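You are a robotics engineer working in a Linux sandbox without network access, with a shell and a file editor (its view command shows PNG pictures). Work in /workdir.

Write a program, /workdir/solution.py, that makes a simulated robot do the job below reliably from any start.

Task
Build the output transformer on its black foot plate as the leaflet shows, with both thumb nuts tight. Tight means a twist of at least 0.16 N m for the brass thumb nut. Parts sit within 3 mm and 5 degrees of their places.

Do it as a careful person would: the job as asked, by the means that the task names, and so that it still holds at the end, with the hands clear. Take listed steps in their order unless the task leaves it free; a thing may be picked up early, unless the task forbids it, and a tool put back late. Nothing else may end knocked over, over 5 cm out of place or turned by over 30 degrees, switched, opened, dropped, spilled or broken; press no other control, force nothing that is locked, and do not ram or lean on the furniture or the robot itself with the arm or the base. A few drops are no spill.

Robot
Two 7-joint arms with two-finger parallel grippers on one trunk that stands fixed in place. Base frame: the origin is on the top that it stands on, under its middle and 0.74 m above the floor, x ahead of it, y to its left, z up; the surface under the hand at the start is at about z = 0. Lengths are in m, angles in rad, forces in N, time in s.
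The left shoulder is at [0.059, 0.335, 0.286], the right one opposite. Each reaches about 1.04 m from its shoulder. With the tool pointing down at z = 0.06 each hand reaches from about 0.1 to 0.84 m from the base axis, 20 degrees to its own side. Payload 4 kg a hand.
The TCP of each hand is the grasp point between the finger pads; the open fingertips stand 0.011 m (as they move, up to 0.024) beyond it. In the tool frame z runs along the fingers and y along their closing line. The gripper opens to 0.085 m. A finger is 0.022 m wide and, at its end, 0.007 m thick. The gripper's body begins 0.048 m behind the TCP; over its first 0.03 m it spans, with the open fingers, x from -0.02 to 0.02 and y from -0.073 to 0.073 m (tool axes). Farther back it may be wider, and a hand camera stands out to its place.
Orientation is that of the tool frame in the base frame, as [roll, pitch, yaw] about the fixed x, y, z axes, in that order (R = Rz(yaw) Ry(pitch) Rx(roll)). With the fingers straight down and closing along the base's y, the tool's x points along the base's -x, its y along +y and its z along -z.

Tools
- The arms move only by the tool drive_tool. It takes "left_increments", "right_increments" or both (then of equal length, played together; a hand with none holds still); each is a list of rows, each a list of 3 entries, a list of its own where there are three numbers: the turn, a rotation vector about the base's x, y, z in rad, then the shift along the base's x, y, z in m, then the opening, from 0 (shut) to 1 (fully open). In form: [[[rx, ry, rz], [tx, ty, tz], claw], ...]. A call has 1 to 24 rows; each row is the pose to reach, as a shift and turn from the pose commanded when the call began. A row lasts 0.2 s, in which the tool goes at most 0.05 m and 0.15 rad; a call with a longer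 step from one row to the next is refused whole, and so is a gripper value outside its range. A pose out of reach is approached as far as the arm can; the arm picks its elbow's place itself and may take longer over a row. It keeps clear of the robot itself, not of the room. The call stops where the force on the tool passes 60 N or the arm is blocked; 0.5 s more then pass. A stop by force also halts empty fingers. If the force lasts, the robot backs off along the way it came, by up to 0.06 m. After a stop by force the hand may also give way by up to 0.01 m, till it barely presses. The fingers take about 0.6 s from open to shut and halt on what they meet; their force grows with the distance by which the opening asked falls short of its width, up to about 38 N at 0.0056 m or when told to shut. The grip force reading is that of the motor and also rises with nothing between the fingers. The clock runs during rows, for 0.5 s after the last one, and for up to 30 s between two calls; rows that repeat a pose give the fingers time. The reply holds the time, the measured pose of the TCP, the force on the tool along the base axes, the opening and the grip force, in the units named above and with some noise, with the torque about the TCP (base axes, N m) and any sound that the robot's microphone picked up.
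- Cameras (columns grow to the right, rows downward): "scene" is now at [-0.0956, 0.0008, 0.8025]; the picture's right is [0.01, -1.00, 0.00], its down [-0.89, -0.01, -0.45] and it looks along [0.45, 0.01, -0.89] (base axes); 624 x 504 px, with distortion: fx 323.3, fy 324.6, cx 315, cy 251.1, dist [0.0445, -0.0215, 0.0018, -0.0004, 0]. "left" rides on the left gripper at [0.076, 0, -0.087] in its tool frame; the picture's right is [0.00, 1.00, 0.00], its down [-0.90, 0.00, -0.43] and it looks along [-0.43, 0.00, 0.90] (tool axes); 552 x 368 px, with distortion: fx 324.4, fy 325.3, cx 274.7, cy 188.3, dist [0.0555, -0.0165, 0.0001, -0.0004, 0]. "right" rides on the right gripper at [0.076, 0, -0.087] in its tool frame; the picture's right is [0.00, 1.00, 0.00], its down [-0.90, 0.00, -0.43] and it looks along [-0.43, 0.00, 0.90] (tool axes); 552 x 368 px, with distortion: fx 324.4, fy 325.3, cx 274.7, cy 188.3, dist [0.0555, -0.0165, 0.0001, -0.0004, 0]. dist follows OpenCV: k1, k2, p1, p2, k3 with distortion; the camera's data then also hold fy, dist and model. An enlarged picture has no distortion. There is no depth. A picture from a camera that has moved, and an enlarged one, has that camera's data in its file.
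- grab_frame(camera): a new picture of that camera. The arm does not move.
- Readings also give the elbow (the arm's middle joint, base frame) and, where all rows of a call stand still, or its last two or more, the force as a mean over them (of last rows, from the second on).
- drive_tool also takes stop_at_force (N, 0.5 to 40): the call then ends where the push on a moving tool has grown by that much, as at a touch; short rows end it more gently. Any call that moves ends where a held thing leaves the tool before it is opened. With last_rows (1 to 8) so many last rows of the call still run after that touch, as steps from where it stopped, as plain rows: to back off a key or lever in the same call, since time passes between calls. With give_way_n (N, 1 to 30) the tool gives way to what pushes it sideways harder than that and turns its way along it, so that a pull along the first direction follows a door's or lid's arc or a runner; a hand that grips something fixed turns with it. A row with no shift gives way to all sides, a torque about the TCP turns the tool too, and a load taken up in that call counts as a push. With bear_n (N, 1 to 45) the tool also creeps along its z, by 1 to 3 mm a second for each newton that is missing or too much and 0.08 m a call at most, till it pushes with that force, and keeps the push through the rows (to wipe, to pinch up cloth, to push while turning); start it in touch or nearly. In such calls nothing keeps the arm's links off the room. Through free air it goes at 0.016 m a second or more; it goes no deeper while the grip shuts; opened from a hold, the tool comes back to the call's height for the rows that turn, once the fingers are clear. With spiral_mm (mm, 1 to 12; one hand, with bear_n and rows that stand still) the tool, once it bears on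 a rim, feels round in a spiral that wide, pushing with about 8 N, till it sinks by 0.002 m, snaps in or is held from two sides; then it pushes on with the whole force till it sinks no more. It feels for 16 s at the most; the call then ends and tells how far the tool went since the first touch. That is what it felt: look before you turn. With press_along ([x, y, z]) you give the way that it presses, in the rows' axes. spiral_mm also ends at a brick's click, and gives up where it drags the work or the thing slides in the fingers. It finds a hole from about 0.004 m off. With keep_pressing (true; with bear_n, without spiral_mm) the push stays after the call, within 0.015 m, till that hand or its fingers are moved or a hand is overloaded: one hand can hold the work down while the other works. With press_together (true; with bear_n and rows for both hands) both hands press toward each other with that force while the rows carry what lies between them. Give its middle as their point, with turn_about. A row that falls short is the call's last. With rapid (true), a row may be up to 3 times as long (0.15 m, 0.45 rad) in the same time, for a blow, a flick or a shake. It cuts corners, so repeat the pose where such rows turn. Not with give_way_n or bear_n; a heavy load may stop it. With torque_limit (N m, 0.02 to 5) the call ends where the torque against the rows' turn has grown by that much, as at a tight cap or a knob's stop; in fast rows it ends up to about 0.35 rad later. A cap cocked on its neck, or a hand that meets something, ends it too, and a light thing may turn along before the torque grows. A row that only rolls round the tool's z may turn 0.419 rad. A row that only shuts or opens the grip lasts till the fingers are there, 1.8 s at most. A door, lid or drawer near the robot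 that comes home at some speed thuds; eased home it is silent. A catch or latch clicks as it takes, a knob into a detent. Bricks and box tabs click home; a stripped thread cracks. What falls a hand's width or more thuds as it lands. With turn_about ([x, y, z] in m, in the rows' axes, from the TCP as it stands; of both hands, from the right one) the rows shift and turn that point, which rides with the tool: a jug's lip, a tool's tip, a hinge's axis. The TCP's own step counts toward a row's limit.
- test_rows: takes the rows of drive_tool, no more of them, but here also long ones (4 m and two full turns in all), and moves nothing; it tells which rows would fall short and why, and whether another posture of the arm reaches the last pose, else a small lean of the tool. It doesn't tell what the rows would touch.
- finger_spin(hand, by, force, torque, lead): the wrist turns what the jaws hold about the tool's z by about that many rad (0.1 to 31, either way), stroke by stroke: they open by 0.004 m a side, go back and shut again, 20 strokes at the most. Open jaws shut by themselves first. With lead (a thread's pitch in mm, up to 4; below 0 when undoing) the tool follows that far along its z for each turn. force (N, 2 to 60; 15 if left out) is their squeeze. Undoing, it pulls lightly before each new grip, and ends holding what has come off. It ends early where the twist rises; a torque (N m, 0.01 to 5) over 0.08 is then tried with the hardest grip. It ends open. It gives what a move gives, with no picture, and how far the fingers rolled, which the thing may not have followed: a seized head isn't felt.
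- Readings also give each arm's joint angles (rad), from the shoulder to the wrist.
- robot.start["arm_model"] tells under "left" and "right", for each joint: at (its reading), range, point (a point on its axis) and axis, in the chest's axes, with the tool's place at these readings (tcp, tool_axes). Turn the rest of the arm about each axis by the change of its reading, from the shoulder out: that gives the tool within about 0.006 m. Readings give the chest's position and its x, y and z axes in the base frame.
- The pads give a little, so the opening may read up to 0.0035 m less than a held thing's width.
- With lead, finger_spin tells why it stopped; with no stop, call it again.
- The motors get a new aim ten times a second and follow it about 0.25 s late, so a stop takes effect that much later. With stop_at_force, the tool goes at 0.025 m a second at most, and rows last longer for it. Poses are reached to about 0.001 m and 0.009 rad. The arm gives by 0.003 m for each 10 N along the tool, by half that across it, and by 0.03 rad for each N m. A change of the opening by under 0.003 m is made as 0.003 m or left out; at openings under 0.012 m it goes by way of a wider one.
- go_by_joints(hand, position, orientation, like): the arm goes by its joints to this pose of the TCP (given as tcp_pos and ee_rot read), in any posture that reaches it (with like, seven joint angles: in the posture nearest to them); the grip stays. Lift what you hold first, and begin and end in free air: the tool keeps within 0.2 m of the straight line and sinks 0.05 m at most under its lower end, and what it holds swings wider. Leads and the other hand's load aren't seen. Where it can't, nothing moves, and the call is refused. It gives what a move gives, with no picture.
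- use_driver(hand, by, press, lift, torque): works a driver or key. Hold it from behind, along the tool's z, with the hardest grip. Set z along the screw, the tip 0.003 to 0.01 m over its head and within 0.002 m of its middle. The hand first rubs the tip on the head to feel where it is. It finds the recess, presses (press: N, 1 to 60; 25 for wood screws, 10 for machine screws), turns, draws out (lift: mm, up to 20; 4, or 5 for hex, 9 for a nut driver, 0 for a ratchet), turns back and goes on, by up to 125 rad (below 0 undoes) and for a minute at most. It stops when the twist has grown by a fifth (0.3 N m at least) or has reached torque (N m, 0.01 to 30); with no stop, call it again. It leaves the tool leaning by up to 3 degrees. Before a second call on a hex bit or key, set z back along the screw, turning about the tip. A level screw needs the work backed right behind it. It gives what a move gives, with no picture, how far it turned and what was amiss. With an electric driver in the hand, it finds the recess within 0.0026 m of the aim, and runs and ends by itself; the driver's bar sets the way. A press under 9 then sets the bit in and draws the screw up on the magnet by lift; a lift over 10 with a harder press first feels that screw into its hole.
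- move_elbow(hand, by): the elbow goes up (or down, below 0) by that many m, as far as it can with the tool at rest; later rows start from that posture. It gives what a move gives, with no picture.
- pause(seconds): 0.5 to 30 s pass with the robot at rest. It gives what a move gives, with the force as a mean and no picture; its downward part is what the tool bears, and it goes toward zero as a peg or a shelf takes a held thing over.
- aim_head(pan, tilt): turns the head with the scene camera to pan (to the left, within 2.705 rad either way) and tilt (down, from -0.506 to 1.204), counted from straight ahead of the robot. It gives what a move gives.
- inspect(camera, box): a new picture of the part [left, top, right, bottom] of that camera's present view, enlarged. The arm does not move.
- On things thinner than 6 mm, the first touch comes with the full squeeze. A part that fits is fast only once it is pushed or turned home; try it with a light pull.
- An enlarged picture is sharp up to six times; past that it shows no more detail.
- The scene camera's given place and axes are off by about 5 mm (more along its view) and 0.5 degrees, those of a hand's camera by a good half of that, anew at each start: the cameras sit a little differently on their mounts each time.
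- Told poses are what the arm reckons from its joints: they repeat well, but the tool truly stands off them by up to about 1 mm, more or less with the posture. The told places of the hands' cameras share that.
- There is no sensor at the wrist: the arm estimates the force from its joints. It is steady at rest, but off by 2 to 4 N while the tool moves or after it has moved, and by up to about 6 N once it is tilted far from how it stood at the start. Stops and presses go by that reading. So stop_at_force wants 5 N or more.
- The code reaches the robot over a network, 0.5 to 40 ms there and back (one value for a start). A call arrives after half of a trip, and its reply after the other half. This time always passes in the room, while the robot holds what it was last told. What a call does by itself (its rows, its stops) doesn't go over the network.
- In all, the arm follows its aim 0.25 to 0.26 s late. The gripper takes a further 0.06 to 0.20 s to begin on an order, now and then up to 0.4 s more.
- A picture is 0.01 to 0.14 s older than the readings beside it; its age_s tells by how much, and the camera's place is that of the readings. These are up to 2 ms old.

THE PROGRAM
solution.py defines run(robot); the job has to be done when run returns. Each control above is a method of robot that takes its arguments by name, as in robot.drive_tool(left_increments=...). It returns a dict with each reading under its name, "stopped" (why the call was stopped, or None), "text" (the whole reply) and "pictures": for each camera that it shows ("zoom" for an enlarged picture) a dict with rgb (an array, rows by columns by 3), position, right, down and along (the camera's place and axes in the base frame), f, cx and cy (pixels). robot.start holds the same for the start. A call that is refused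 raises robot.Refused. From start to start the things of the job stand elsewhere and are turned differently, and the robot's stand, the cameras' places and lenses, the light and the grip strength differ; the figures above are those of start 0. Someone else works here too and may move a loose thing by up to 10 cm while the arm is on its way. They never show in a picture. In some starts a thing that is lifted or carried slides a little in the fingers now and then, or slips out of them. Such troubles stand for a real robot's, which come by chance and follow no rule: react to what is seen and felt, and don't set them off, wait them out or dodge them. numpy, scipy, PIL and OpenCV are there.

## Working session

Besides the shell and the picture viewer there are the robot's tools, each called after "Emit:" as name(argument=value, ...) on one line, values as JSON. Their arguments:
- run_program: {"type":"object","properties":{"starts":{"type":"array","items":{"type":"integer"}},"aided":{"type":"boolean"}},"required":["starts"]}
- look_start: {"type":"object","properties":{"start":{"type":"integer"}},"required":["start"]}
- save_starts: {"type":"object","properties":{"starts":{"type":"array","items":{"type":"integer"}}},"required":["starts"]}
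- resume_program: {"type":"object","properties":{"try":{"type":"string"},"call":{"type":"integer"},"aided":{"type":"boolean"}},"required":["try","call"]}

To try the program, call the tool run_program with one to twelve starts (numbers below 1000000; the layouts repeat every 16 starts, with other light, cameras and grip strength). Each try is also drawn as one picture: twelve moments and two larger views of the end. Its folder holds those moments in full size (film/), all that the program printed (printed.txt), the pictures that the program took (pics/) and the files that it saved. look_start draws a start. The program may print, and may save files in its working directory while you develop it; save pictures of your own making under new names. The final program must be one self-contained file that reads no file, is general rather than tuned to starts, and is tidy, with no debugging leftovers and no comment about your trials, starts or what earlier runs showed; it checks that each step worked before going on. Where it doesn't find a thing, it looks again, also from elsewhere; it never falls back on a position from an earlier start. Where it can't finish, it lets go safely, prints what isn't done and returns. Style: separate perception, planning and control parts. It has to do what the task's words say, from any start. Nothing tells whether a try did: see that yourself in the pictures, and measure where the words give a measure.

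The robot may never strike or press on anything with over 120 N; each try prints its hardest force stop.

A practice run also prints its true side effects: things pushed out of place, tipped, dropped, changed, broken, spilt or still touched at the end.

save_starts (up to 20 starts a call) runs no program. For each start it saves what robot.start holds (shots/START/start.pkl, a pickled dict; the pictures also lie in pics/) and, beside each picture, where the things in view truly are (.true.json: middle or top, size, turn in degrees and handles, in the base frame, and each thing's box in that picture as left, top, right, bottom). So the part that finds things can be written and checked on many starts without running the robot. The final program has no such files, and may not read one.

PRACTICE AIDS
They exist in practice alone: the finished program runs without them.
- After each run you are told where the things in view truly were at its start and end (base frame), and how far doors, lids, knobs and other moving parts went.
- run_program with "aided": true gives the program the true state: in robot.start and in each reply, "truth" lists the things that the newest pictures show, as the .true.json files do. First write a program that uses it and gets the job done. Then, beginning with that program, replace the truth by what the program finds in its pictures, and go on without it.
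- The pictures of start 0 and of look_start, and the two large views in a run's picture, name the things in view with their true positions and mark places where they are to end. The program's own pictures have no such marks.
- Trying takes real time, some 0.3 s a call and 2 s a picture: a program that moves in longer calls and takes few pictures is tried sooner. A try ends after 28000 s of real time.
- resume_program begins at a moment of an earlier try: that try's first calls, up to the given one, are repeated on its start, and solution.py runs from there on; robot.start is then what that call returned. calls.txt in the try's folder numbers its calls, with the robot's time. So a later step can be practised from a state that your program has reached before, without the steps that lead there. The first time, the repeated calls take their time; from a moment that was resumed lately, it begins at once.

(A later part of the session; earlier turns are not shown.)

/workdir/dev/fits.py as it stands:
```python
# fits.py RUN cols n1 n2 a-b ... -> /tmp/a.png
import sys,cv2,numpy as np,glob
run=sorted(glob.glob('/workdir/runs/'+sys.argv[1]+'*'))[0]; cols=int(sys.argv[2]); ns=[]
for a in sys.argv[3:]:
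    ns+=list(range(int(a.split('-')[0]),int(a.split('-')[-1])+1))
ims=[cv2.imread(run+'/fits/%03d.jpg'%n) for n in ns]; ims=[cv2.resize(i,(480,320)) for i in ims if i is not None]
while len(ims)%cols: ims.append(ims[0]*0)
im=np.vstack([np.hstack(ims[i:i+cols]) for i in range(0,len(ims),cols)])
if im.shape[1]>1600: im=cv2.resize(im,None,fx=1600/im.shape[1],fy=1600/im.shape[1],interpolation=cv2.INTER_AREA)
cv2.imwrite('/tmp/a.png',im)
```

```bash
cd /workdir; for s in 19 26; do echo == $s; cat runs/033_start$s/printed.txt; grep -B14 -A22 "met something" runs/033_start$s/log.txt | cut -c1-230; done
```

```text
== 19
Setback: the fingers met something over the red coil
Setback: the red coil isn't where it was seen
The transformer is built and both thumb nuts are tight.
sim 1598 s, real 1587 s
 204.3    aim error [ 0.63 -0.33 -0.46 -0.2   1.06  3.98]
 204.3    find_in_hand #72 q0.85 at [-0.13  0.14 15.19] moved [-0.09  0.1   0.21  0.62  0.87 -0.09] 0.3s
 205.3    aim error [0.29 1.03 0.81 1.51 0.85 3.95]
 207.1      [131] drive_tool r {'stop_at_force': 7} [301.  196.5  81.3] F [0.7, -0.2, -1.1] w 0.0479 q3 -0.04 
 209.6      [132] drive_tool r {'stop_at_force': 7} [300.9 196.5  45.8] F [0.8, 1.9, 1.8] w 0.0479 q3 -0.04 
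 217.1    find_known #73 q0.90 at [301.19 196.15  30.39] moved [ 0.29  0.63  0.31  0.67 -0.82  1.64] 0.4s
 217.1    seated washer 0.9 [ 0.29  0.63  0.31  0.67 -0.82  1.64]
 217.1 STEP 2 red coil 140
 217.1    plan red coil 1 ('left', 'cost 1.00', 'tilt 0', 'yaw 90', 'open 58', array([ 0. ,  0. , 17.3])) 1.1s
 227.0    follow #75 q0.80 m1.07 at [274.18 461.16  14.47] moved [-0.26 -0.3  -0.03  5.85  4.64 -0.88] 0.2s
 227.0    plan red coil 1 ('left', 'cost 0.91', 'tilt 0', 'yaw 90', 'open 58', array([ 0. ,  0. , 17.3])) 1.4s
 229.7    follow #76 q0.80 m1.06 at [274.16 461.02  14.5 ] moved [-0.02 -0.14  0.03 -6.18 -5.32  0.46] 0.1s
 229.7    follow #77 q0.76 m1.02 at [274.17 461.11  14.5 ] moved [ 0.01  0.09 -0.    0.26  0.56  0.01] 0.2s
 232.9      [148] drive_tool l {'stop_at_force': 9} [275.1 460.6  39. ] F [-0.8, 0.5, 1.7] w 0.0584 q3 0.01 stopped in row 6 (left hand): the force on the tool changed by as much as was asked; the commanded pose now lies on the ro
 233.8 !! SETBACK the fingers met something over the red coil
 233.8 Setback: the fingers met something over the red coil
 235.9 STEP 2 red coil 150
 235.9    plan red coil 1 None 0.0s
 235.9    plan red coil 32 ('left', 'cost 2.45', 'tilt 23', 'yaw 76', 'open 60', array([ 0. ,  0. , 20.3])) 0.4s
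 241.0    follow #78 q0.78 m1.04 at [201.5  448.32  11.22] moved [-0.48 -0.97 -1.75 -4.07 12.17  2.57] 0.3s
 241.0    plan red coil 1 None 0.0s
 241.0    plan red coil 32 ('left', 'cost 2.54', 'tilt 23', 'yaw 77', 'open 60', array([ 0. ,  0. , 21.8])) 0.8s
 243.0    follow #79 q0.91 m1.22 at [201.15 448.12  11.33] moved [-0.35 -0.2   0.11 -0.74  2.8  -0.09] 0.3s
 243.0    follow #80 q0.85 m1.13 at [201.31 448.22  11.28] moved [ 0.15  0.1  -0.04 -0.14 -2.2   0.71] 0.4s
 246.4      [157] drive_tool l {'stop_at_force': 9} [199.3 456.5  30.7] F [-0.1, 0.3, 0.0] w 0.0604 q3 -0.06 
 250.2    find_in_hand #81 q0.91 at [-0.92  0.58 21.95] moved [-0.3   0.58  0.21 -4.81 -5.2  -0.28] 0.3s
 250.2    plan red coil 1 ('right', 'cost 0.12', 'tilt 0', 'yaw 45', 'open 60', array([ 0. ,  0. , 17.3])) 0.1s
 260.2      [165] drive_tool l {'stop_at_force': 7} [316.4  36.3  41.7] F [-0.9, -0.8, -0.9] w 0.0479 q3 -0.09 
 261.7      [166] drive_tool l {'stop_at_force': 7} [316.6  36.3  34. ] F [-1.7, -1.2, -1.3] w 0.0479 q3 -0.09 
 265.1 STEP 2 red coil 169
 265.1    plan red coil 1 ('right', 'cost 0.12', 'tilt 0', 'yaw 45', 'open 60', array([ 0. ,  0. , 17.3])) 0.3s
 271.3    follow #82 q0.84 m1.13 at [310.36  29.03  14.5 ] moved [ 0.36 -0.97  0.    0.47  0.54 -5.93] 0.3s
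 271.3    plan red coil 1 ('right', 'cost 0.06', 'tilt 0', 'yaw 45', 'open 60', array([ 0. ,  0. , 17.3])) 1.6s
 273.6    follow #83 q0.79 m1.06 at [310.82  29.28  14.5 ] moved [ 0.47  0.26 -0.    0.23 -0.67  1.37] 0.1s
 273.6    follow #84 q0.82 m1.10 at [310.6   29.15  14.5 ] moved [-0.22 -0.13  0.   -0.19  0.71 -1.02] 0.5s
 276.6      [177] drive_tool r {'stop_at_force': 9} [310.4  29.6  32.3] F [0.2, 1.0, 2.1] w 0.0604 q3 -0.01 
 280.7    find_in_hand #85 q0.89 at [ 0.01 -0.49 17.17] moved [ 0.23 -0.49 -0.45  0.51  3.53  2.52] 0.3s
 285.2    find_known #86 q0.86 at [301.23 195.58  42.98] moved [ 0.34 -0.24 -0.36 -0.12  3.3   1.29] 0.5s
== 26
Setback: the fingers met something over the red coil
Setback: the red coil isn't where it was seen
The transformer is built and both thumb nuts are tight.
sim 1698 s, real 1673 s
 372.9    aim error [-0.   -0.11 -0.32 -2.01  2.32 -3.9 ]
 374.6      [282] drive_tool r {'stop_at_force': 7} [249.7 194.3  81.7] F [1.3, 2.0, -0.6] w 0.0481 q3 -0.03 
 375.3      [283] drive_tool r {'stop_at_force': 7} [249.7 194.   78.7] F [0.8, 0.7, -1.1] w 0.0481 q3 -0.03 
 382.4    find_known #131 q0.77 at [250.45 193.95  57.65] moved [ 0.4  -0.25  0.99  0.22 -1.05 -2.05] 0.3s
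 382.4    seated washer 0.77 [ 0.4  -0.25  0.99  0.22 -1.05 -2.05]
 382.4 STEP 6 red coil 291
 382.4    plan red coil 1 None 0.0s
 382.4    plan red coil 32 ('left', 'cost 5.01', 'tilt 38', 'yaw 109', 'open 66', array([ 4.  , -0.  , 20.66])) 0.2s
 397.3    follow #133 q0.82 m1.09 at [ -4.29 420.5    5.5 ] moved [-0.23 22.56  0.    0.84  1.38 -0.2 ] 0.2s
 397.3    plan red coil 1 None 0.0s
 397.3    plan red coil 32 ('left', 'cost 3.43', 'tilt 30', 'yaw 109', 'open 66', array([ 4.  ,  0.  , 19.16])) 0.2s
 400.0    follow #134 q0.91 m1.22 at [ -4.19 420.68   5.5 ] moved [ 0.1   0.18 -0.    0.66 -0.57  0.47] 0.1s
 400.0    follow #135 q0.86 m1.15 at [ -4.24 420.61   5.5 ] moved [-0.05 -0.07  0.   -0.19  0.57 -0.27] 0.3s
 403.2      [302] drive_tool l {'stop_at_force': 9} [ -6.9 429.   30.9] F [1.5, -2.4, 1.0] w 0.0659 q3 0.07 stopped in row 6 (left hand): the force on the tool changed by as much as was asked; the commanded pose now lies on the ro
 404.1 !! SETBACK the fingers met something over the red coil
 404.1 Setback: the fingers met something over the red coil
 406.7 STEP 6 red coil 304
 409.9    follow #136 None
 412.7    follow #137 None
 415.6    follow #138 None
 418.3    follow #139 None
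 421.2    follow #140 None
 421.2 !! SETBACK the red coil isn't where it was seen
 421.2 Setback: the red coil isn't where it was seen
 423.3 STEP 6 red coil 317
 429.3    refine #141 q0.60 at [311.4  196.64  -2.25] moved [ 1.1   1.64 -2.15  0.55 -4.93  0.28] 0.4s
 429.3    forgot [('core bar', [368.0, 554.0, 7.0])]
 429.3    pick_out (0, 0.88) 9 10.5s [('core bar', [367.0, 534.0, 7.0], 0)] missing ['red coil']
 429.3    pick_out (1, 0.82) 9 20.8s [] missing ['red coil']
 452.6    pick_out (0, 0.88) 4 1.5s [('red coil', [59.0, 440.0, 6.0], 0)] missing []
 452.6    pick_out (1, 0.82) 4 0.1s [] missing []
 452.6    plan red coil 1 None 0.0s
 452.6    plan red coil 32 ('left', 'cost 3.49', 'tilt 30', 'yaw 107', 'open 66', array([ 4.  , -0.  , 19.16])) 0.3s
 458.8    follow #145 q0.76 m1.01 at [ 59.16 440.29   5.5 ] moved [ 0.05 -0.19 -0.   -0.65  1.53 -0.64] 0.6s
 458.8    plan red coil 1 None 0.1s
 458.8    plan red coil 32 ('left', 'cost 3.41', 'tilt 30', 'yaw 107', 'open 66', array([ 4.  ,  0.  , 19.16])) 0.5s
 460.6    follow #146 q0.92 m1.22 at [ 58.95 440.59   5.5 ] moved [-0.21  0.3   0.    1.18 -0.3  -0.21] 0.5s
 460.6    follow #147 q0.83 m1.11 at [ 59.07 440.46   5.5 ] moved [ 0.12 -0.13  0.   -0.66  0.48 -0.08] 1.1s
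```

```bash
cd /workdir; grep -A60 "met something" runs/033_start19/log.txt | sed -n 30,140p | grep -v "aim error" | cut -c1-200 | head -10; grep -n -A14 -B8 "isn't where" runs/033_start19/log.txt | cut -c1-230; sed -n 150,215p runs/033_start23/log.txt | cut -c1-230; python dev/fits.py 033_start26 3 133-138
```

```text
 290.2    find_in_hand #91 q0.89 at [ 0.3   0.01 17.28] moved [-0.23  0.   -0.05 -2.21  0.01  0.7 ] 0.3s
 292.9      [195] drive_tool r {'stop_at_force': 7} [300.7 195.   88.3] F [0.4, 1.2, -2.0] w 0.0479 q3 -0.03 
 295.3      [196] drive_tool r {'stop_at_force': 7} [300.9 195.9  54.5] F [-1.5, 0.8, 1.1] w 0.0479 q3 -0.03 
 301.9    find_known #92 q0.78 at [301.43 196.08  36.6 ] moved [ 0.21  0.5  -0.28  0.97 -0.57  1.31] 0.5s
 301.9    seated red coil 0.78 [ 0.21  0.5  -0.28  0.97 -0.57  1.31]
 301.9 STEP 3 washer 204
 301.9    plan washer 1 ('right', 'cost 0.24', 'tilt 0', 'yaw 90', 'open 60', array([ 0. ,  0. , 16.3])) 1.3s
 306.2    follow #94 q0.98 m1.16 at [360.27 -66.78  23.76] moved [-0.13  0.3   0.   -0.26  0.72  1.16] 0.2s
 306.2    plan washer 1 ('right', 'cost 0.21', 'tilt 0', 'yaw 90', 'open 60', array([ 0. ,  0. , 16.3])) 0.6s
 308.3    follow #95 q0.87 m1.03 at [360.23 -66.66  23.76] moved [-0.03  0.12  0.    1.03  0.03  0.17] 0.2s
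194- 409.9    find_known #128 q0.86 at [301.52 195.08  56.9 ] moved [ 0.52 -0.52  0.05  0.8  -1.36 -2.78] 0.7s
195- 409.9    seated washer 0.86 [ 0.52 -0.52  0.05  0.8  -1.36 -2.78]
196- 409.9 STEP 6 red coil 308
197- 418.2    follow #130 q0.52 m0.69 at [290.26 469.57  14.5 ] moved [16.09  8.46  0.    0.13  0.47 15.68] 3.8s
198- 421.1    follow #131 None
199- 424.0    follow #132 q0.45 m0.60 at [290.21 469.66  14.17] moved [ 16.04   8.55  -0.33   1.37 -64.8   13.28] 2.7s
200- 426.7    follow #133 q0.43 m0.57 at [290.04 469.48  14.5 ] moved [15.87  8.37 -0.    0.38 -0.24 14.64] 5.1s
201- 429.6    follow #134 q0.44 m0.59 at [290.43 469.63  14.5 ] moved [16.26  8.52  0.   -0.48 -0.07 13.7 ] 4.3s
202: 429.6 !! SETBACK the red coil isn't where it was seen
203: 429.6 Setback: the red coil isn't where it was seen
204- 432.1 STEP 6 red coil 322
205- 434.7    refine #135 q0.87 at [360.   195.55  -0.16] moved [ 0.01  0.04  0.01 -0.25 -0.05 -0.22] 0.2s
206- 434.7    forgot []
207- 434.7    pick_out (0, 0.88) 9 8.9s [('red coil', [302.0, 471.0, 14.0], 0)] missing []
208- 446.4    follow #139 q0.82 m1.09 at [301.78 469.84  14.5 ] moved [-0.36 -0.87 -0.    0.7   0.08  0.58] 0.1s
209- 447.9    follow #140 q0.79 m1.06 at [302.01 469.64  14.5 ] moved [ 0.22 -0.2   0.    1.08  0.13 -1.11] 0.1s
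210- 447.9    follow #141 q0.82 m1.09 at [301.87 469.73  14.5 ] moved [-0.14  0.09  0.   -0.03 -0.12  0.41] 0.2s
211- 447.9    pick_out (1, 0.82) 9 0.1s [] missing []
212- 447.9    plan red coil 1 ('left', 'cost 0.42', 'tilt 0', 'yaw 91', 'open 60', array([ 0. ,  0. , 17.3])) 0.2s
213- 454.2    follow #142 q0.73 m0.97 at [301.41 469.61  14.5 ] moved [-0.46 -0.11  0.   -0.46  0.53  0.91] 0.5s
214- 454.2    plan red coil 1 ('left', 'cost 0.31', 'tilt 0', 'yaw 91', 'open 60', array([ 0. ,  0. , 17.3])) 0.5s
215- 456.1    follow #143 q0.82 m1.10 at [301.29 469.48  14.5 ] moved [-0.12 -0.13  0.    0.25 -0.68  0.72] 0.5s
216- 456.1    follow #144 q0.77 m1.03 at [301.36 469.56  14.5 ] moved [ 0.07  0.08 -0.    0.19  0.33 -0.29] 0.6s
217- 459.5      [346] drive_tool l {'stop_at_force': 9} [301.2 469.   31.4] F [-1.0, -0.4, 0.5] w 0.0601 q3 -0.00 
 375.1    find_in_hand #95 q0.93 at [ 0.04 -0.22 16.91] moved [-0.38 -0.22  0.34  4.1  -0.08 -0.12] 0.3s
 375.1    plan red coil 1 ('right', 'cost 0.27', 'tilt 0', 'yaw -90', 'open 60', array([-0. ,  0. , 17.3])) 0.6s
 381.9      [223] drive_tool r {'stop_at_force': 7} [266.2 -19.8  41.4] F [-0.8, 0.4, -0.8] w 0.0539 q3 -0.03 
 383.2      [224] drive_tool r {'stop_at_force': 7} [267.3 -19.9  34.3] F [-1.8, 1.0, -0.7] w 0.0539 q3 -0.03 
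 387.8 STEP 2 red coil 227
 387.8    plan red coil 1 ('right', 'cost 0.32', 'tilt 0', 'yaw -90', 'open 60', array([-0. ,  0. , 17.3])) 0.9s
 397.0    follow #96 q0.87 m1.16 at [261.77 -19.71  14.19] moved [ 1.77  0.29 -0.31 -8.31 -5.73 -6.7 ] 0.4s
 397.0    plan red coil 1 ('right', 'cost 0.37', 'tilt 1', 'yaw -90', 'open 60', array([ 0. ,  0. , 18.8])) 1.0s
 399.6    follow #97 q0.78 m1.04 at [261.35 -19.54  14.5 ] moved [-0.42  0.17  0.31  6.92  5.74  1.95] 0.1s
 399.6    follow #98 q0.77 m1.03 at [261.55 -19.68  14.5 ] moved [ 0.2  -0.14  0.   -0.78 -0.56 -0.55] 0.2s
 402.8      [234] drive_tool r {'stop_at_force': 9} [262.  -19.8  33.8] F [-0.8, -0.5, -0.4] w 0.06 q3 0.01 
 406.7    find_in_hand #99 q0.80 at [-0.69  0.1  19.21] moved [-0.12  0.1  -0.01 -1.51  3.02  2.87] 0.5s
 410.8      [241] drive_tool r  [298.3 177.9 167. ] F [-1.2, 0.1, -0.7] w 0.0136 q3 0.05 stopped in row 4 (right hand): the held thing left the tool; the commanded pose is now the measured one
 410.8 !! SETBACK the right arm stopped short: stopped in row 4 (right hand): the held thing left the tool; the commanded pose is now the measured one
 410.8 Setback: the right arm stopped short: stopped in row 4 (right hand): the held thing left the tool; the commanded pose is now the measured one
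 411.5 STEP 2 red coil 242
 411.5    plan red coil 1 ('left', 'cost 0.49', 'tilt 0', 'yaw -50', 'open 60', array([ 0. ,  0. , 17.3])) 0.5s
 419.5    follow #100 q0.77 m1.02 at [321.77 499.12   5.5 ] moved [-0.17  0.34 -0.   -1.22 -0.7  -0.85] 0.5s
 419.5    plan red coil 1 ('left', 'cost 0.44', 'tilt 0', 'yaw -50', 'open 60', array([ 0. ,  0. , 17.3])) 0.8s
 421.4    follow #101 q0.76 m1.02 at [321.98 498.71   5.5 ] moved [ 0.21 -0.4  -0.   -0.69  0.39  0.81] 0.3s
 421.4    follow #102 q0.79 m1.05 at [321.89 498.85   5.5 ] moved [-0.1   0.13 -0.    0.06 -0.19  0.03] 0.4s
 424.5      [250] drive_tool l {'stop_at_force': 9} [321.1 498.5  22.9] F [2.0, 0.1, 0.5] w 0.0603 q3 0.01 
 428.8    find_in_hand #103 q0.81 at [ 0.06  0.2  20.43] moved [ 0.22  0.2   2.65 -3.4   6.57 -1.11] 0.3s
 432.2      [256] go_by_joints l  [325.9 319.5 171. ] F [1.7, 0.9, 0.8] w 0.0 q3 -0.08 stopped (left hand): the held thing left the tool; the commanded pose is now the measured one
 432.2 !! SETBACK the left arm stopped short: stopped (left hand): the held thing left the tool; the commanded pose is now the measured one
 432.2 Setback: the left arm stopped short: stopped (left hand): the held thing left the tool; the commanded pose is now the measured one
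 433.0 STEP 2 red coil 257
 435.8    refine #104 q0.78 at [310.33 144.55  -0.01] moved [-0.07  0.03 -0.    0.05 -0.52 -0.04] 0.2s
 435.8    forgot []
 435.8    pick_out (0, 0.88) 9 5.0s [('red coil', [341.0, 335.0, 14.0], 0), ('red coil', [317.0, 170.0, 18.0], 7)] missing []
 435.8    pick_out (1, 0.82) 9 0.4s [] missing []
 435.8    plan red coil 1 None 17.9s
 435.8    plan red coil 32 ('left', 'cost 0.19', 'tilt 7', 'yaw -3', 'open 66', array([-0.  , -0.  , 16.16])) 3.6s
 458.6    follow #108 q0.77 m1.03 at [317.43 169.04  17.8 ] moved [ 0.55 -0.77 -0.24  1.92  4.21  2.7 ] 0.6s
 458.6    plan red coil 1 ('right', 'cost 1.87', 'tilt 8', 'yaw -93', 'open 53', array([ 0. ,  0. , 21.8])) 16.4s
 474.5    follow #109 q0.73 m0.97 at [317.01 169.07  17.61] moved [ -0.42   0.03  -0.18 -10.48  -6.38  -2.75] 0.5s
 474.5    plan red coil 1 None 16.0s
 474.5    plan red coil 32 ('left', 'cost 0.12', 'tilt 7', 'yaw -3', 'open 66', array([ 0.  ,  0.  , 16.16])) 0.2s
 489.9    follow #110 q0.80 m1.07 at [317.31 169.1   17.78] moved [ 0.3   0.03  0.17 11.76  4.73  2.29] 0.4s
 489.9    plan red coil 1 ('right', 'cost 2.07', 'tilt 8', 'yaw -93', 'open 53', array([ 0. ,  0. , 23.3])) 10.9s
 504.9    follow #111 q0.76 m1.01 at [316.92 169.07  17.56] moved [ -0.39  -0.02  -0.22 -10.58  -5.04  -1.24] 0.5s
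 504.9    plan red coil 1 None 17.6s
 504.9    plan red coil 32 ('left', 'cost 0.12', 'tilt 7', 'yaw -3', 'open 66', array([-0.  ,  0.  , 16.16])) 1.8s
 520.3    follow #112 q0.79 m1.05 at [317.13 169.27  17.74] moved [ 0.21  0.19  0.18 10.74  7.94  2.44] 0.2s
 520.3    plan red coil 1 ('right', 'cost 2.07', 'tilt 8', 'yaw -93', 'open 53', array([ 0. ,  0. , 23.3])) 11.8s
 535.8    follow #113 q0.73 m0.97 at [317.18 169.24  17.64] moved [  0.04  -0.03  -0.1   -8.24 -13.39  -3.28] 0.4s
 535.8    plan red coil 1 None 15.6s
 535.8    plan red coil 32 ('left', 'cost 0.12', 'tilt 7', 'yaw -3', 'open 66', array([ 0.  ,  0.  , 16.16])) 2.2s
 552.6    follow #114 q0.79 m1.05 at [317.33 169.04  17.68] moved [ 0.15 -0.19  0.04  7.45 10.03  2.2 ] 0.3s
 552.6    plan red coil 1 ('right', 'cost 2.07', 'tilt 8', 'yaw -93', 'open 53', array([ 0. , -0. , 23.3])) 9.2s
 567.8    follow #115 q0.75 m1.00 at [317.06 168.98  17.57] moved [ -0.27  -0.06  -0.11 -10.4    0.55  -2.54] 0.1s
 567.8 !! SETBACK the red coil can't be pinned down
 567.8 Setback: the red coil can't be pinned down
 568.7 STEP 2 red coil 300
 577.2    follow #116 q0.87 m1.16 at [317.25 169.34  17.76] moved [0.19 0.36 0.2  9.95 7.09 4.22] 0.3s
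 578.8    follow #117 q0.80 m1.07 at [317.33 169.13  17.55] moved [ 0.07 -0.2  -0.21  5.54 -6.67 -4.18] 0.2s
 578.8    follow #118 q0.81 m1.08 at [317.17 169.32  17.33] moved [-0.16  0.19 -0.22 -1.69  2.59  2.37] 0.3s
 578.8    plan red coil 1 ('right', 'cost 2.07', 'tilt 8', 'yaw -93', 'open 53', array([-0. ,  0. , 23.3])) 8.4s
 592.6    follow #119 q0.75 m1.00 at [316.89 169.18  17.69] moved [ -0.28  -0.14   0.36 -14.65  -4.48  -3.09] 0.2s
 592.6    plan red coil 1 None 9.2s
 592.6    plan red coil 32 ('left', 'cost 0.12', 'tilt 7', 'yaw -3', 'open 66', array([ 0.  ,  0.  , 16.16])) 0.3s
 607.0    follow #120 q0.80 m1.07 at [317.41 169.25  17.84] moved [ 0.52  0.06  0.15 10.8  -0.59  2.86] 0.2s
 607.0    plan red coil 1 ('right', 'cost 2.07', 'tilt 7', 'yaw -93', 'open 53', array([ 0. ,  0. , 23.3])) 9.0s
 622.3    follow #121 q0.70 m0.93 at [317.14 169.31  17.7 ] moved [-0.27  0.06 -0.14 -8.18  0.6  -1.9 ] 0.2s
 622.3    plan red coil 1 ('right', 'cost 2.85', 'tilt 11', 'yaw -92', 'open 53', array([-8. ,  0. , 23.3])) 8.1s
 632.8    follow #122 q0.85 m1.14 at [317.19 169.27  17.61] moved [ 0.05 -0.04 -0.08  2.37  6.34  2.88] 0.2s
```

View /tmp/a.png

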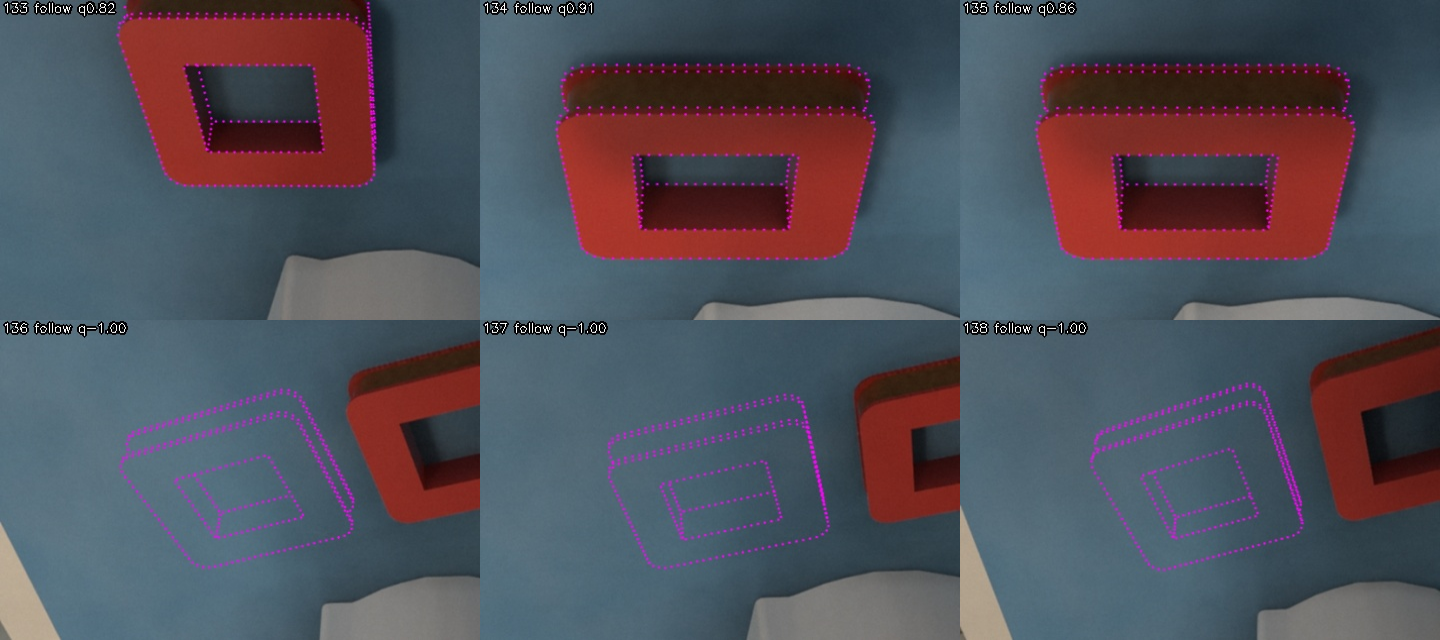

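```bash
cd /workdir; cat src/45_planner.py
```

```text
TRAVEL_HEIGHT = 0.142  # of the lowest point of hand and load: over the studs and their nuts
SWEEP_HEIGHT = 0.1     # the least that is left of it where a route sags: over any loose part
READY = 0.06           # how far behind a grip the hand stops to look
FINGER_ROOM, PALM_ROOM, LINK_RADIUS = 1.0 * MM, 5 * MM, 0.055
RELEASE = 6 * MM       # how much wider than a part the jaws open to let go of it
STEEPEST = 1.1
MIDFIELD = (0.3, 0.0)  # where both arms reach best
WRIST_ROLL = 0.45      # the most that a straight move may roll the forearm; past that the arm swings its elbow out
DETOUR = [0, -0.2, 0, 0, 0, 0, 0], [0.25, 0.25, 0, 0.3, 0.3, 0.3, 0.5]  # mean and spread of a detour's joint angles


def tool_down(yaw, lean=0.0):
    return rot(EZ * yaw) @ np.diag([-1.0, 1.0, -1.0]) @ rot(EY * lean)


def backed_off(tool, distance):
    return shifted(tool, -distance * tool[:3, 2])


def lowest_point(tool, opening, load):
    shapes = [(fingers(opening), tool), (PALM, tool)] + ([(load.shape, tool @ load.T)] if load else [])
    return min((shape.skin @ T[2, :3]).min() + T[2, 3] for shape, T in shapes)


def aloft(tool, opening, load=None):
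    """The tool's pose raised, if need be, to the height at which it travels."""
    return shifted(tool, EZ * max(0.0, TRAVEL_HEIGHT - lowest_point(tool, opening, load)))


def bite(part, tool, width):
    """How far the pads reach in over the sides of a part, or over the line along which they touch a round one."""
    if part.kind.turned:
        body = part.shape.solids[0]
        x, _, z = apply(inverse(tool) @ part.T, body.centre + body.heights(MM)[:, None] * EZ).T
        return np.minimum(PAD_WIDTH / 2 - np.abs(x), fingertip(width) - z).max()
    x, y, z = apply(inverse(tool) @ part.T, part.shape.skin).T
    return fingertip(width) - z[(np.abs(x) < PAD_WIDTH / 2) & (np.abs(y) > width / 2 - 1.5 * MM)].min(initial=1.0)


def sweep_length(start, end):
    """About the longest way that a point of the arm goes between two postures."""
    return float(np.abs(end - start) @ [0.6, 0.6, 0.4, 0.5, 0.3, 0.3, 0.1])


class Grip:
    """A way to take a part: the arm, its tool's pose, the part's width there and how far the jaws open."""

    def __init__(self, arm, tool, width, opening, cost):
        self.arm, self.tool, self.width, self.opening, self.cost = arm, tool, width, opening, cost


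class Placing:
    """A way to put a held part down: its pose there, and how far above that the fingers must let go."""

    def __init__(self, T, drop, cost):
        self.T, self.drop, self.cost = T, drop, cost


class Drag:
    """A way to draw a part along under the shut fingers: the arm, its tool's pose on the part, the part's pose after."""

    def __init__(self, arm, tool, goal):
        self.arm, self.tool, self.goal = arm, tool, goal


@contextlib.contextmanager
def supposing(part, T):
    was, part.T = part.T, T
    try:
        yield
    finally:
        part.T = was


class Planner:
    """Chooses grips, places and routes that are within reach and clear of everything known."""

    def __init__(self, world, arms):
        self.world, self.arms, self.random = world, arms, np.random.default_rng(0)

    def hand_clear(self, tool, opening, besides=None, load=None, extra=0.0):
        shapes = [(fingers(opening), tool, FINGER_ROOM), (PALM, tool, PALM_ROOM)]
        if load:
            shapes.append((load.shape, tool @ load.T, FINGER_ROOM))
        return not any(collide(shape, T, thing.shape, thing.T,
                               room + thing.margin + (0 if thing in self.world.surfaces else extra))
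                       for thing in self.world.things(besides) for shape, T, room in shapes)

    def links_clear(self, arm, joints):
        _, points, _ = arm.chain.forward(joints)
        shares = np.linspace(0, 1, 9)[:, None]
        links = np.vstack([points[1] + shares[3:] * (points[3] - points[1]), points[3] + shares * (points[5] - points[3])])
        other = self.arms[1 - self.arms.index(arm)]
        if np.linalg.norm(links[:, None] - other.parked_points, axis=2).min() < LINK_RADIUS + 0.1:
            return False
        return not any(thing.shape.touches(apply(inverse(thing.T), links), LINK_RADIUS + thing.margin)
                       for thing in self.world.furniture)

    def posture(self, arm, *tools):
        """Joint angles for the first pose, if the arm can pass through all of them; else None."""
        first = joints = arm.chain.solve(tools[0])
        for tool in tools[1:]:
            joints = None if joints is None else arm.chain.solve(tool, joints)
        if joints is None or abs(joints[4] - first[4]) > WRIST_ROLL:
            return None
        return first if self.links_clear(arm, first) and self.links_clear(arm, joints) else None

    def effort(self, arm, start, joints):
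        """A cost for a long way and for a posture near the arm's limits."""
        return 0.08 * np.abs(joints - start).max() + 2 * max(0.0, 0.25 - arm.chain.slack(joints))

    def line_clear(self, start, end, opening, besides=None, load=None):
        count = math.ceil(norm(end[:3, 3] - start[:3, 3]) / 0.015)
        return all(self.hand_clear(shifted(start, (end[:3, 3] - start[:3, 3]) * (i + 1) / count), opening, besides, load)
                   for i in range(count))

    def choose_grip(self, part, seat):
        """A grip for building a part in, else for turning it nearer to upright, else for moving it; or None."""
        for shunned in (part.failed_grips, [])[:1 + bool(part.failed_grips)]:
            grip = (self.useful_grip(part, seat, shunned)
                    or self.plan(part, self.resting_places(part, as_it_is=True), STEEPEST, shunned))
            if grip:
                return grip
        return None

    def useful_grip(self, part, seat, shunned=()):
        return (self.plan(part, [seat], part.kind.lean, shunned)
                or self.plan(part, self.resting_places(part), STEEPEST, shunned))

    def way_station(self, arm, seat):
        """A way to lay the held part down, if possible such that it can be taken on from there; or None."""
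        part, found = Part(arm.load.kind, arm.tool @ arm.load.T), []
        for as_it_is, most_drop in ((False, 9), (True, 30)):
            goals = self.resting_places(part, as_it_is)
            for placing in itertools.islice(self.placings(arm, arm.joints, part, arm.load.T, arm.load_width, goals,
                                                          STEEPEST + 0.2, most_drop), 12):
                if self.route(arm, aloft(placing.T @ inverse(arm.load.T), arm.opening, arm.load)):
                    if self.useful_grip(Part(part.kind, placing.T), seat):
                        return placing
                    found.append(placing)
        return next(iter(found), None)

    def plan(self, part, goals, lean, shunned):
        """The best grip from which the part can be put at one of the goals, or None."""
        best = None
        for cost, R, width in sorted(self.orientations(part, goals, lean), key=lambda item: item[0]):
            if best and cost + 0.15 >= best.cost:
                break
            for arm in self.arms:
                if any(g.arm is arm and norm(rotvec(g.tool[:3, :3].T @ R)) < 0.2 for g in shunned):
                    continue
                for grip, joints in itertools.islice(self.grips(arm, part, R, width), 3):
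                    grip.cost += cost
                    if best and grip.cost >= best.cost:
                        break
                    placing = next(self.placings(arm, joints, part, inverse(grip.tool) @ part.T, width, goals, lean, 6), None)
                    if placing:
                        grip.cost += placing.cost
                        best = grip if best is None or grip.cost < best.cost else best
                        break
        return best

    @staticmethod
    def orientations(part, goals, lean):
        """The tool's orientations with the pads flat on the part, each with a cost for leaning and the width."""
        kind, R = part.kind, part.T[:3, :3]
        downs = np.unique(np.reshape([-(goal @ S)[2, :3] for goal in goals for S in kind.symmetries], (-1, 3)).round(3), axis=0)
        if kind.turned:
            across = np.cross(EZ, R[:, 2]) if abs(R[2, 2]) < 0.995 else np.cross(EX, R[:, 2])
            closings = [(rot(R[:, 2] * a) @ unit(across), kind.size[1]) for a in np.radians(np.arange(0, 360, 15))]
        else:
            closings = [(s * R @ axis, kind.size @ axis) for axis in kind.closings for s in SIDES]
        for y, width in closings:
            square = R[:, 2] if abs(R[:, 2] @ y) < 0.5 else R[:, 1]
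            for angle in np.radians(np.arange(0, 360, 7.5)):
                z = rot(y * angle) @ square
                taking, giving = angle_between(z, -EZ), math.acos(min((downs @ (R.T @ z)).max(initial=-1), 1))
                if taking < STEEPEST and giving < lean:
                    yield 1.5 * taking ** 2 + 1.5 * giving ** 2 + 2 * giving, np.column_stack([np.cross(y, z), y, z]), width

    def grips(self, arm, part, R, width):
        """Grips in that orientation that are clear and within reach, the deepest and most central first."""
        for_spinning = part.kind is NUT and R[:, 2] @ part.T[:3, 2] < -0.99
        depths, offsets = (SPIN_DEPTHS, [0]) if for_spinning else (part.kind.depths, np.array([0, -4, 4, -8, 8]) * MM)
        middle = pose(part.T[:3, 3] - R[:, 2] * (fingertip(width) - depths[0]), R)
        ready = backed_off(middle, READY)
        joints = self.posture(arm, aloft(ready, FULL_OPENING), ready, middle)
        if joints is None or not self.hand_clear(ready, width, part):
            return
        hidden = hidden_from(apply(ready, arm.mount[:3, 3]), apply(part.T, part.shape.inside[:20]), self.world.blockers(part))
        options = [(2 * hidden.mean() + 0.2 * k + abs(x) * 50 + c, depth, x, min(width + gap, FULL_OPENING), extra)
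                   for k, depth in enumerate(depths) for x in offsets
                   for gap, extra, c in ((12 * MM, 5 * MM, 0), (10 * MM, 0, 0.4), (5 * MM, 0, 1.0))]
        for cost, depth, x, opening, extra in sorted(options):
            tool = shifted(middle, R[:, 2] * (depth - depths[0]) + R[:, 0] * x)
            if part.kind.turned and bite(part, tool, width) < 2.6 * MM:
                continue
            if not (self.hand_clear(tool, width, part) and self.hand_clear(tool, opening, part, extra=extra)):
                continue
            ready = backed_off(tool, READY)
            if (self.line_clear(tool, ready, opening, part) and self.line_clear(ready, aloft(ready, opening), opening, part)
                    and self.line_clear(tool, aloft(tool, width), width, part)):
                yield Grip(arm, tool, width, opening, cost + self.effort(arm, arm.joints, joints)), joints

    def placings(self, arm, joints, part, hold, width, goals, lean, most_drop=9):
        """The ways to put a part, held like that, at one of the goals; the best first."""
        options = []
        for T in (goal @ S for goal in goals for S in part.kind.symmetries):
            tool = T @ inverse(hold)
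            guess = arm.chain.first_guess(tool) if tilt_of(tool) < lean else None
            if guess is not None:
                options.append((self.effort(arm, joints, guess) + 3 * tilt_of(tool) ** 2, T, tool))
        for cost, T, tool in sorted(options, key=lambda item: item[0])[:32]:
            high = aloft(tool, width, Thing(part.shape, hold))
            reached = self.posture(arm, high, tool)
            if reached is None or arm.chain.slack(reached) < 0.08:
                continue
            for drop in np.arange(most_drop + 1) * MM:
                low = shifted(tool, EZ * drop)
                if self.hand_clear(low, width, part) and self.hand_clear(low, width + RELEASE, part):
                    if self.line_clear(low, high, width + RELEASE, part):
                        yield Placing(T, drop, cost + 30 * drop)
                    break

    def resting_places(self, part, as_it_is=False):
        """Poses on free, level spots in front of the arms, in which the part lies nearer to upright or as it is."""
        kind, world = part.kind, self.world
        wanted = max(0, kind.turns_left(part.T) - 1)
        rests = [part.T[:3, :3]] if as_it_is else [rest for rest, turns in kind.rests if turns == wanted]
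        radius = max(np.linalg.norm(kind.shape.skin @ rest[:2].T, axis=1).max() for rest in rests)
        spots = grid(np.arange(0.12, 0.53, 0.01), np.arange(-0.3, 0.41, 0.01), [0.0])
        beyond = world.beyond_board(spots)
        spots[:, 2] = (beyond < 0) * BOARD_TOP * MM
        room = np.min([thing.shape.distance(apply(inverse(thing.T), spots + EZ * z)) - thing.margin
                       for thing in world.things(part) if thing not in world.surfaces for z in (0.01, 0.06)], axis=0) - radius
        appeal = np.minimum(room, 0.06) - 0.1 * np.linalg.norm(spots[:, :2] - MIDFIELD, axis=1)
        usable = (room > 0.012) & (np.abs(beyond) > radius + 4 * MM)
        chosen = []
        for spot in spots[usable][np.argsort(-appeal[usable])]:
            if len(chosen) < 4 and all(norm(spot - other) > 0.08 for other in chosen):
                chosen.append(spot)
        spins = [0.0] if kind.turned and not as_it_is else np.arange(0, 2 * math.pi, math.pi / 4)
        return [lying(kind, rot(EZ * spin) @ rest, spot, spot[2]) for spot in chosen for rest in rests for spin in spins]

    def choose_drag(self, part, seat):
        """A way to draw a part that can't be gripped to where it can; or None."""
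        touches = sorted(self.touches(part), key=lambda item: item[0])
        for goal in itertools.islice(self.drag_goals(part), 20):
            shift = goal[:3, 3] - part.T[:3, 3]
            drags = (Drag(arm, tool, goal) for _, arm, tool in touches
                     if self.posture(arm, tool, shifted(tool, shift), aloft(shifted(tool, shift), 0)) is not None
                     and self.line_clear(tool, shifted(tool, shift), 0, part))
            drag = next(drags, None)
            with supposing(part, goal):
                if drag and self.choose_grip(part, seat):
                    return drag
        return None

    def touches(self, part):
        """Clear poses of the shut fingers on top of a part, each with its cost and its arm."""
        column = part.T[:3, 3] + np.arange(0, part.shape.reach, 0.5 * MM)[:, None] * EZ
        inside = np.min([solid.distance(apply(inverse(part.T), column)) for solid in part.shape.solids], axis=0) < 0
        top = column[np.flatnonzero(inside).max(initial=0)]
        leans = [np.zeros(3)] + [rot(EZ * a) @ EX * lean for lean in (0.3, 0.6) for a in np.arange(8) * math.pi / 4]
        for arm, lean, yaw in itertools.product(self.arms, leans, np.arange(8) * math.pi / 4):
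            tool = backed_off(pose(top, rot(lean) @ tool_down(yaw)), fingertip(0))
            tool = shifted(tool, EZ * (top[2] - lowest_point(tool, 0, None)))
            joints = self.posture(arm, aloft(tool, 0), tool)
            if joints is not None and self.hand_clear(tool, 0, part) and self.line_clear(tool, aloft(tool, 0), 0, part):
                yield self.effort(arm, arm.joints, joints) + 2 * norm(lean), arm, tool

    def drag_goals(self, part):
        """Level poses to which a part can slide without meeting anything or climbing the board; the best first."""
        world, R, goals = self.world, part.kind.squared(part.T[:3, :3]), []
        others = [thing for thing in world.things(part) if thing not in world.surfaces]
        from_board = world.beyond_board(apply(part.T, part.shape.skin)).min() < -1.5 * MM
        for bearing in heading(world.board.T) + np.arange(16) * math.pi / 8:
            for distance in np.arange(0.01, 0.2, 0.01):
                point = part.T[:3, 3] + rot(EZ * bearing) @ EX * distance
                T = lying(part.kind, R, point, world.ground(point))
                skin = apply(T, part.shape.skin)
                room = min(thing.shape.distance(apply(inverse(thing.T), skin)).min() - thing.margin for thing in others)
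                beyond = world.beyond_board(skin)
                if room < min(0.0, distance / 4 - 8 * MM) or (beyond.min() < -1.5 * MM and not from_board):
                    break
                if distance > 0.025 and (beyond.min() > -1.5 * MM or beyond.max() < -3 * MM):
                    goals.append((min(room, 0.03) - 0.2 * norm(point[:2] - MIDFIELD) - 0.1 * distance, T))
        chosen = []
        for _, T in sorted(goals, key=lambda item: -item[0]):
            if all(norm(T[:3, 3] - other[:3, 3]) > 0.025 for other in chosen):
                chosen.append(T)
        return iter(chosen)

    def route(self, arm, tool):
        """Postures that take the arm to a pose without touching anything, the last being the goal; or None."""
        start, goal = arm.joints, arm.chain.solve(tool)
        if goal is None:
            return None
        for rise, pull in ((0, 0), (0.04, 0), (0.1, 0.04), (0.2, 0.08)):
            for vias in ([(start + goal) / 2], [start, goal]) if rise else ([],):
                path = [start] + [self.raised(arm, q, rise, pull) for q in vias] + [goal]
                if all(q is not None for q in path) and all(self.sweep_clear(arm, a, b) for a, b in zip(path, path[1:])):
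                    return path[1:]
        return self.detour(arm, start, goal)

    def detour(self, arm, start, goal):
        """A route through random postures, grown from both ends until these meet; or None."""
        trees = [[start]], [[goal]]
        for _ in range(150):
            via = start + self.random.uniform(-0.1, 1.1) * (goal - start) + self.random.normal(*DETOUR)
            if arm.chain.slack(via) > 0 and self.pose_clear(arm, via, 0.012):
                paths = [min(tree, key=lambda path: sweep_length(path[-1], via)) + [via] for tree in trees]
                joined = [self.sweep_clear(arm, *path[-2:]) for path in paths]
                if all(joined):
                    return self.shortened(arm, paths[0] + paths[1][-2::-1])
                for tree, path in itertools.compress(zip(trees, paths), joined):
                    tree.append(path)
        return None

    def shortened(self, arm, path):
        """The postures of a clear path after the first, less those that can be skipped."""
        skip = next((k for k in range(len(path) - 1, 1, -1) if self.sweep_clear(arm, path[0], path[k])), 1)
        return path[1:] if len(path) < 3 else [path[skip]] + self.shortened(arm, path[skip:])

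    @staticmethod
    def raised(arm, joints, rise, pull):
        tool = arm.chain.forward(joints)[0]
        inward = (arm.chain.shoulder - tool[:3, 3]) * [1, 1, 0]
        return arm.chain.solve(shifted(tool, EZ * rise + unit(inward) * np.clip(norm(inward) - 0.3, 0, pull)), joints)

    def pose_clear(self, arm, joints, extra):
        tool = arm.chain.forward(joints)[0]
        return (lowest_point(tool, arm.opening, arm.load) > SWEEP_HEIGHT and self.links_clear(arm, joints)
                and self.hand_clear(tool, arm.opening, load=arm.load, extra=extra))

    def sweep_clear(self, arm, start, end):
        length = sweep_length(start, end)
        shares = np.linspace(0, 1, math.ceil(length / 0.02) + 1)[1:-1]
        return all(self.pose_clear(arm, start + s * (end - start), min(0.012, 0.15 * length * min(s, 1 - s) - 0.004))
                   for s in self.random.permutation(shares))

    def vantage(self, arm, point, distance, yaws, leans):
        """The handiest clear pose from which the arm's camera sees a point from that far; or None."""
        options = []
        for yaw, lean in itertools.product(yaws, leans):
            R = tool_down(yaw, lean)
            sight = arm.mount[:3, 3] + distance * unit([-0.35, 0, 1])
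            tool = aloft(pose(point - R @ sight, R), arm.opening)
            joints = self.posture(arm, tool)
            if joints is not None:
                slant = angle_between(apply(tool, arm.mount[:3, 3]) - point, EZ)
                options.append((self.effort(arm, arm.joints, joints) + 0.5 * slant ** 2, tool))
        return next((tool for _, tool in sorted(options, key=lambda item: item[0])
                     if self.hand_clear(tool, arm.opening, extra=0.015)), None)

    def aside(self, arm, tool, bearing):
        """A clear pose a little to the side of this one, for a view from another angle."""
        way = rot(EZ * bearing) @ unit(tool[:3, 1] * [1, 1, 0])
        return self.towards(arm, tool, way * 0.045, (1, -1, 0.45, -0.45))

    def towards(self, arm, tool, shift, shares=(1, 0.75, 0.5, 0.25)):
        """The pose shifted by the first of the shares of a shift that leaves the hand clear and within reach."""
        poses = (shifted(tool, shift * share) for share in shares)
        return next((T for T in poses if self.posture(arm, T) is not None
                     and self.hand_clear(T, FULL_OPENING, load=arm.load, extra=0.01)), tool)
```

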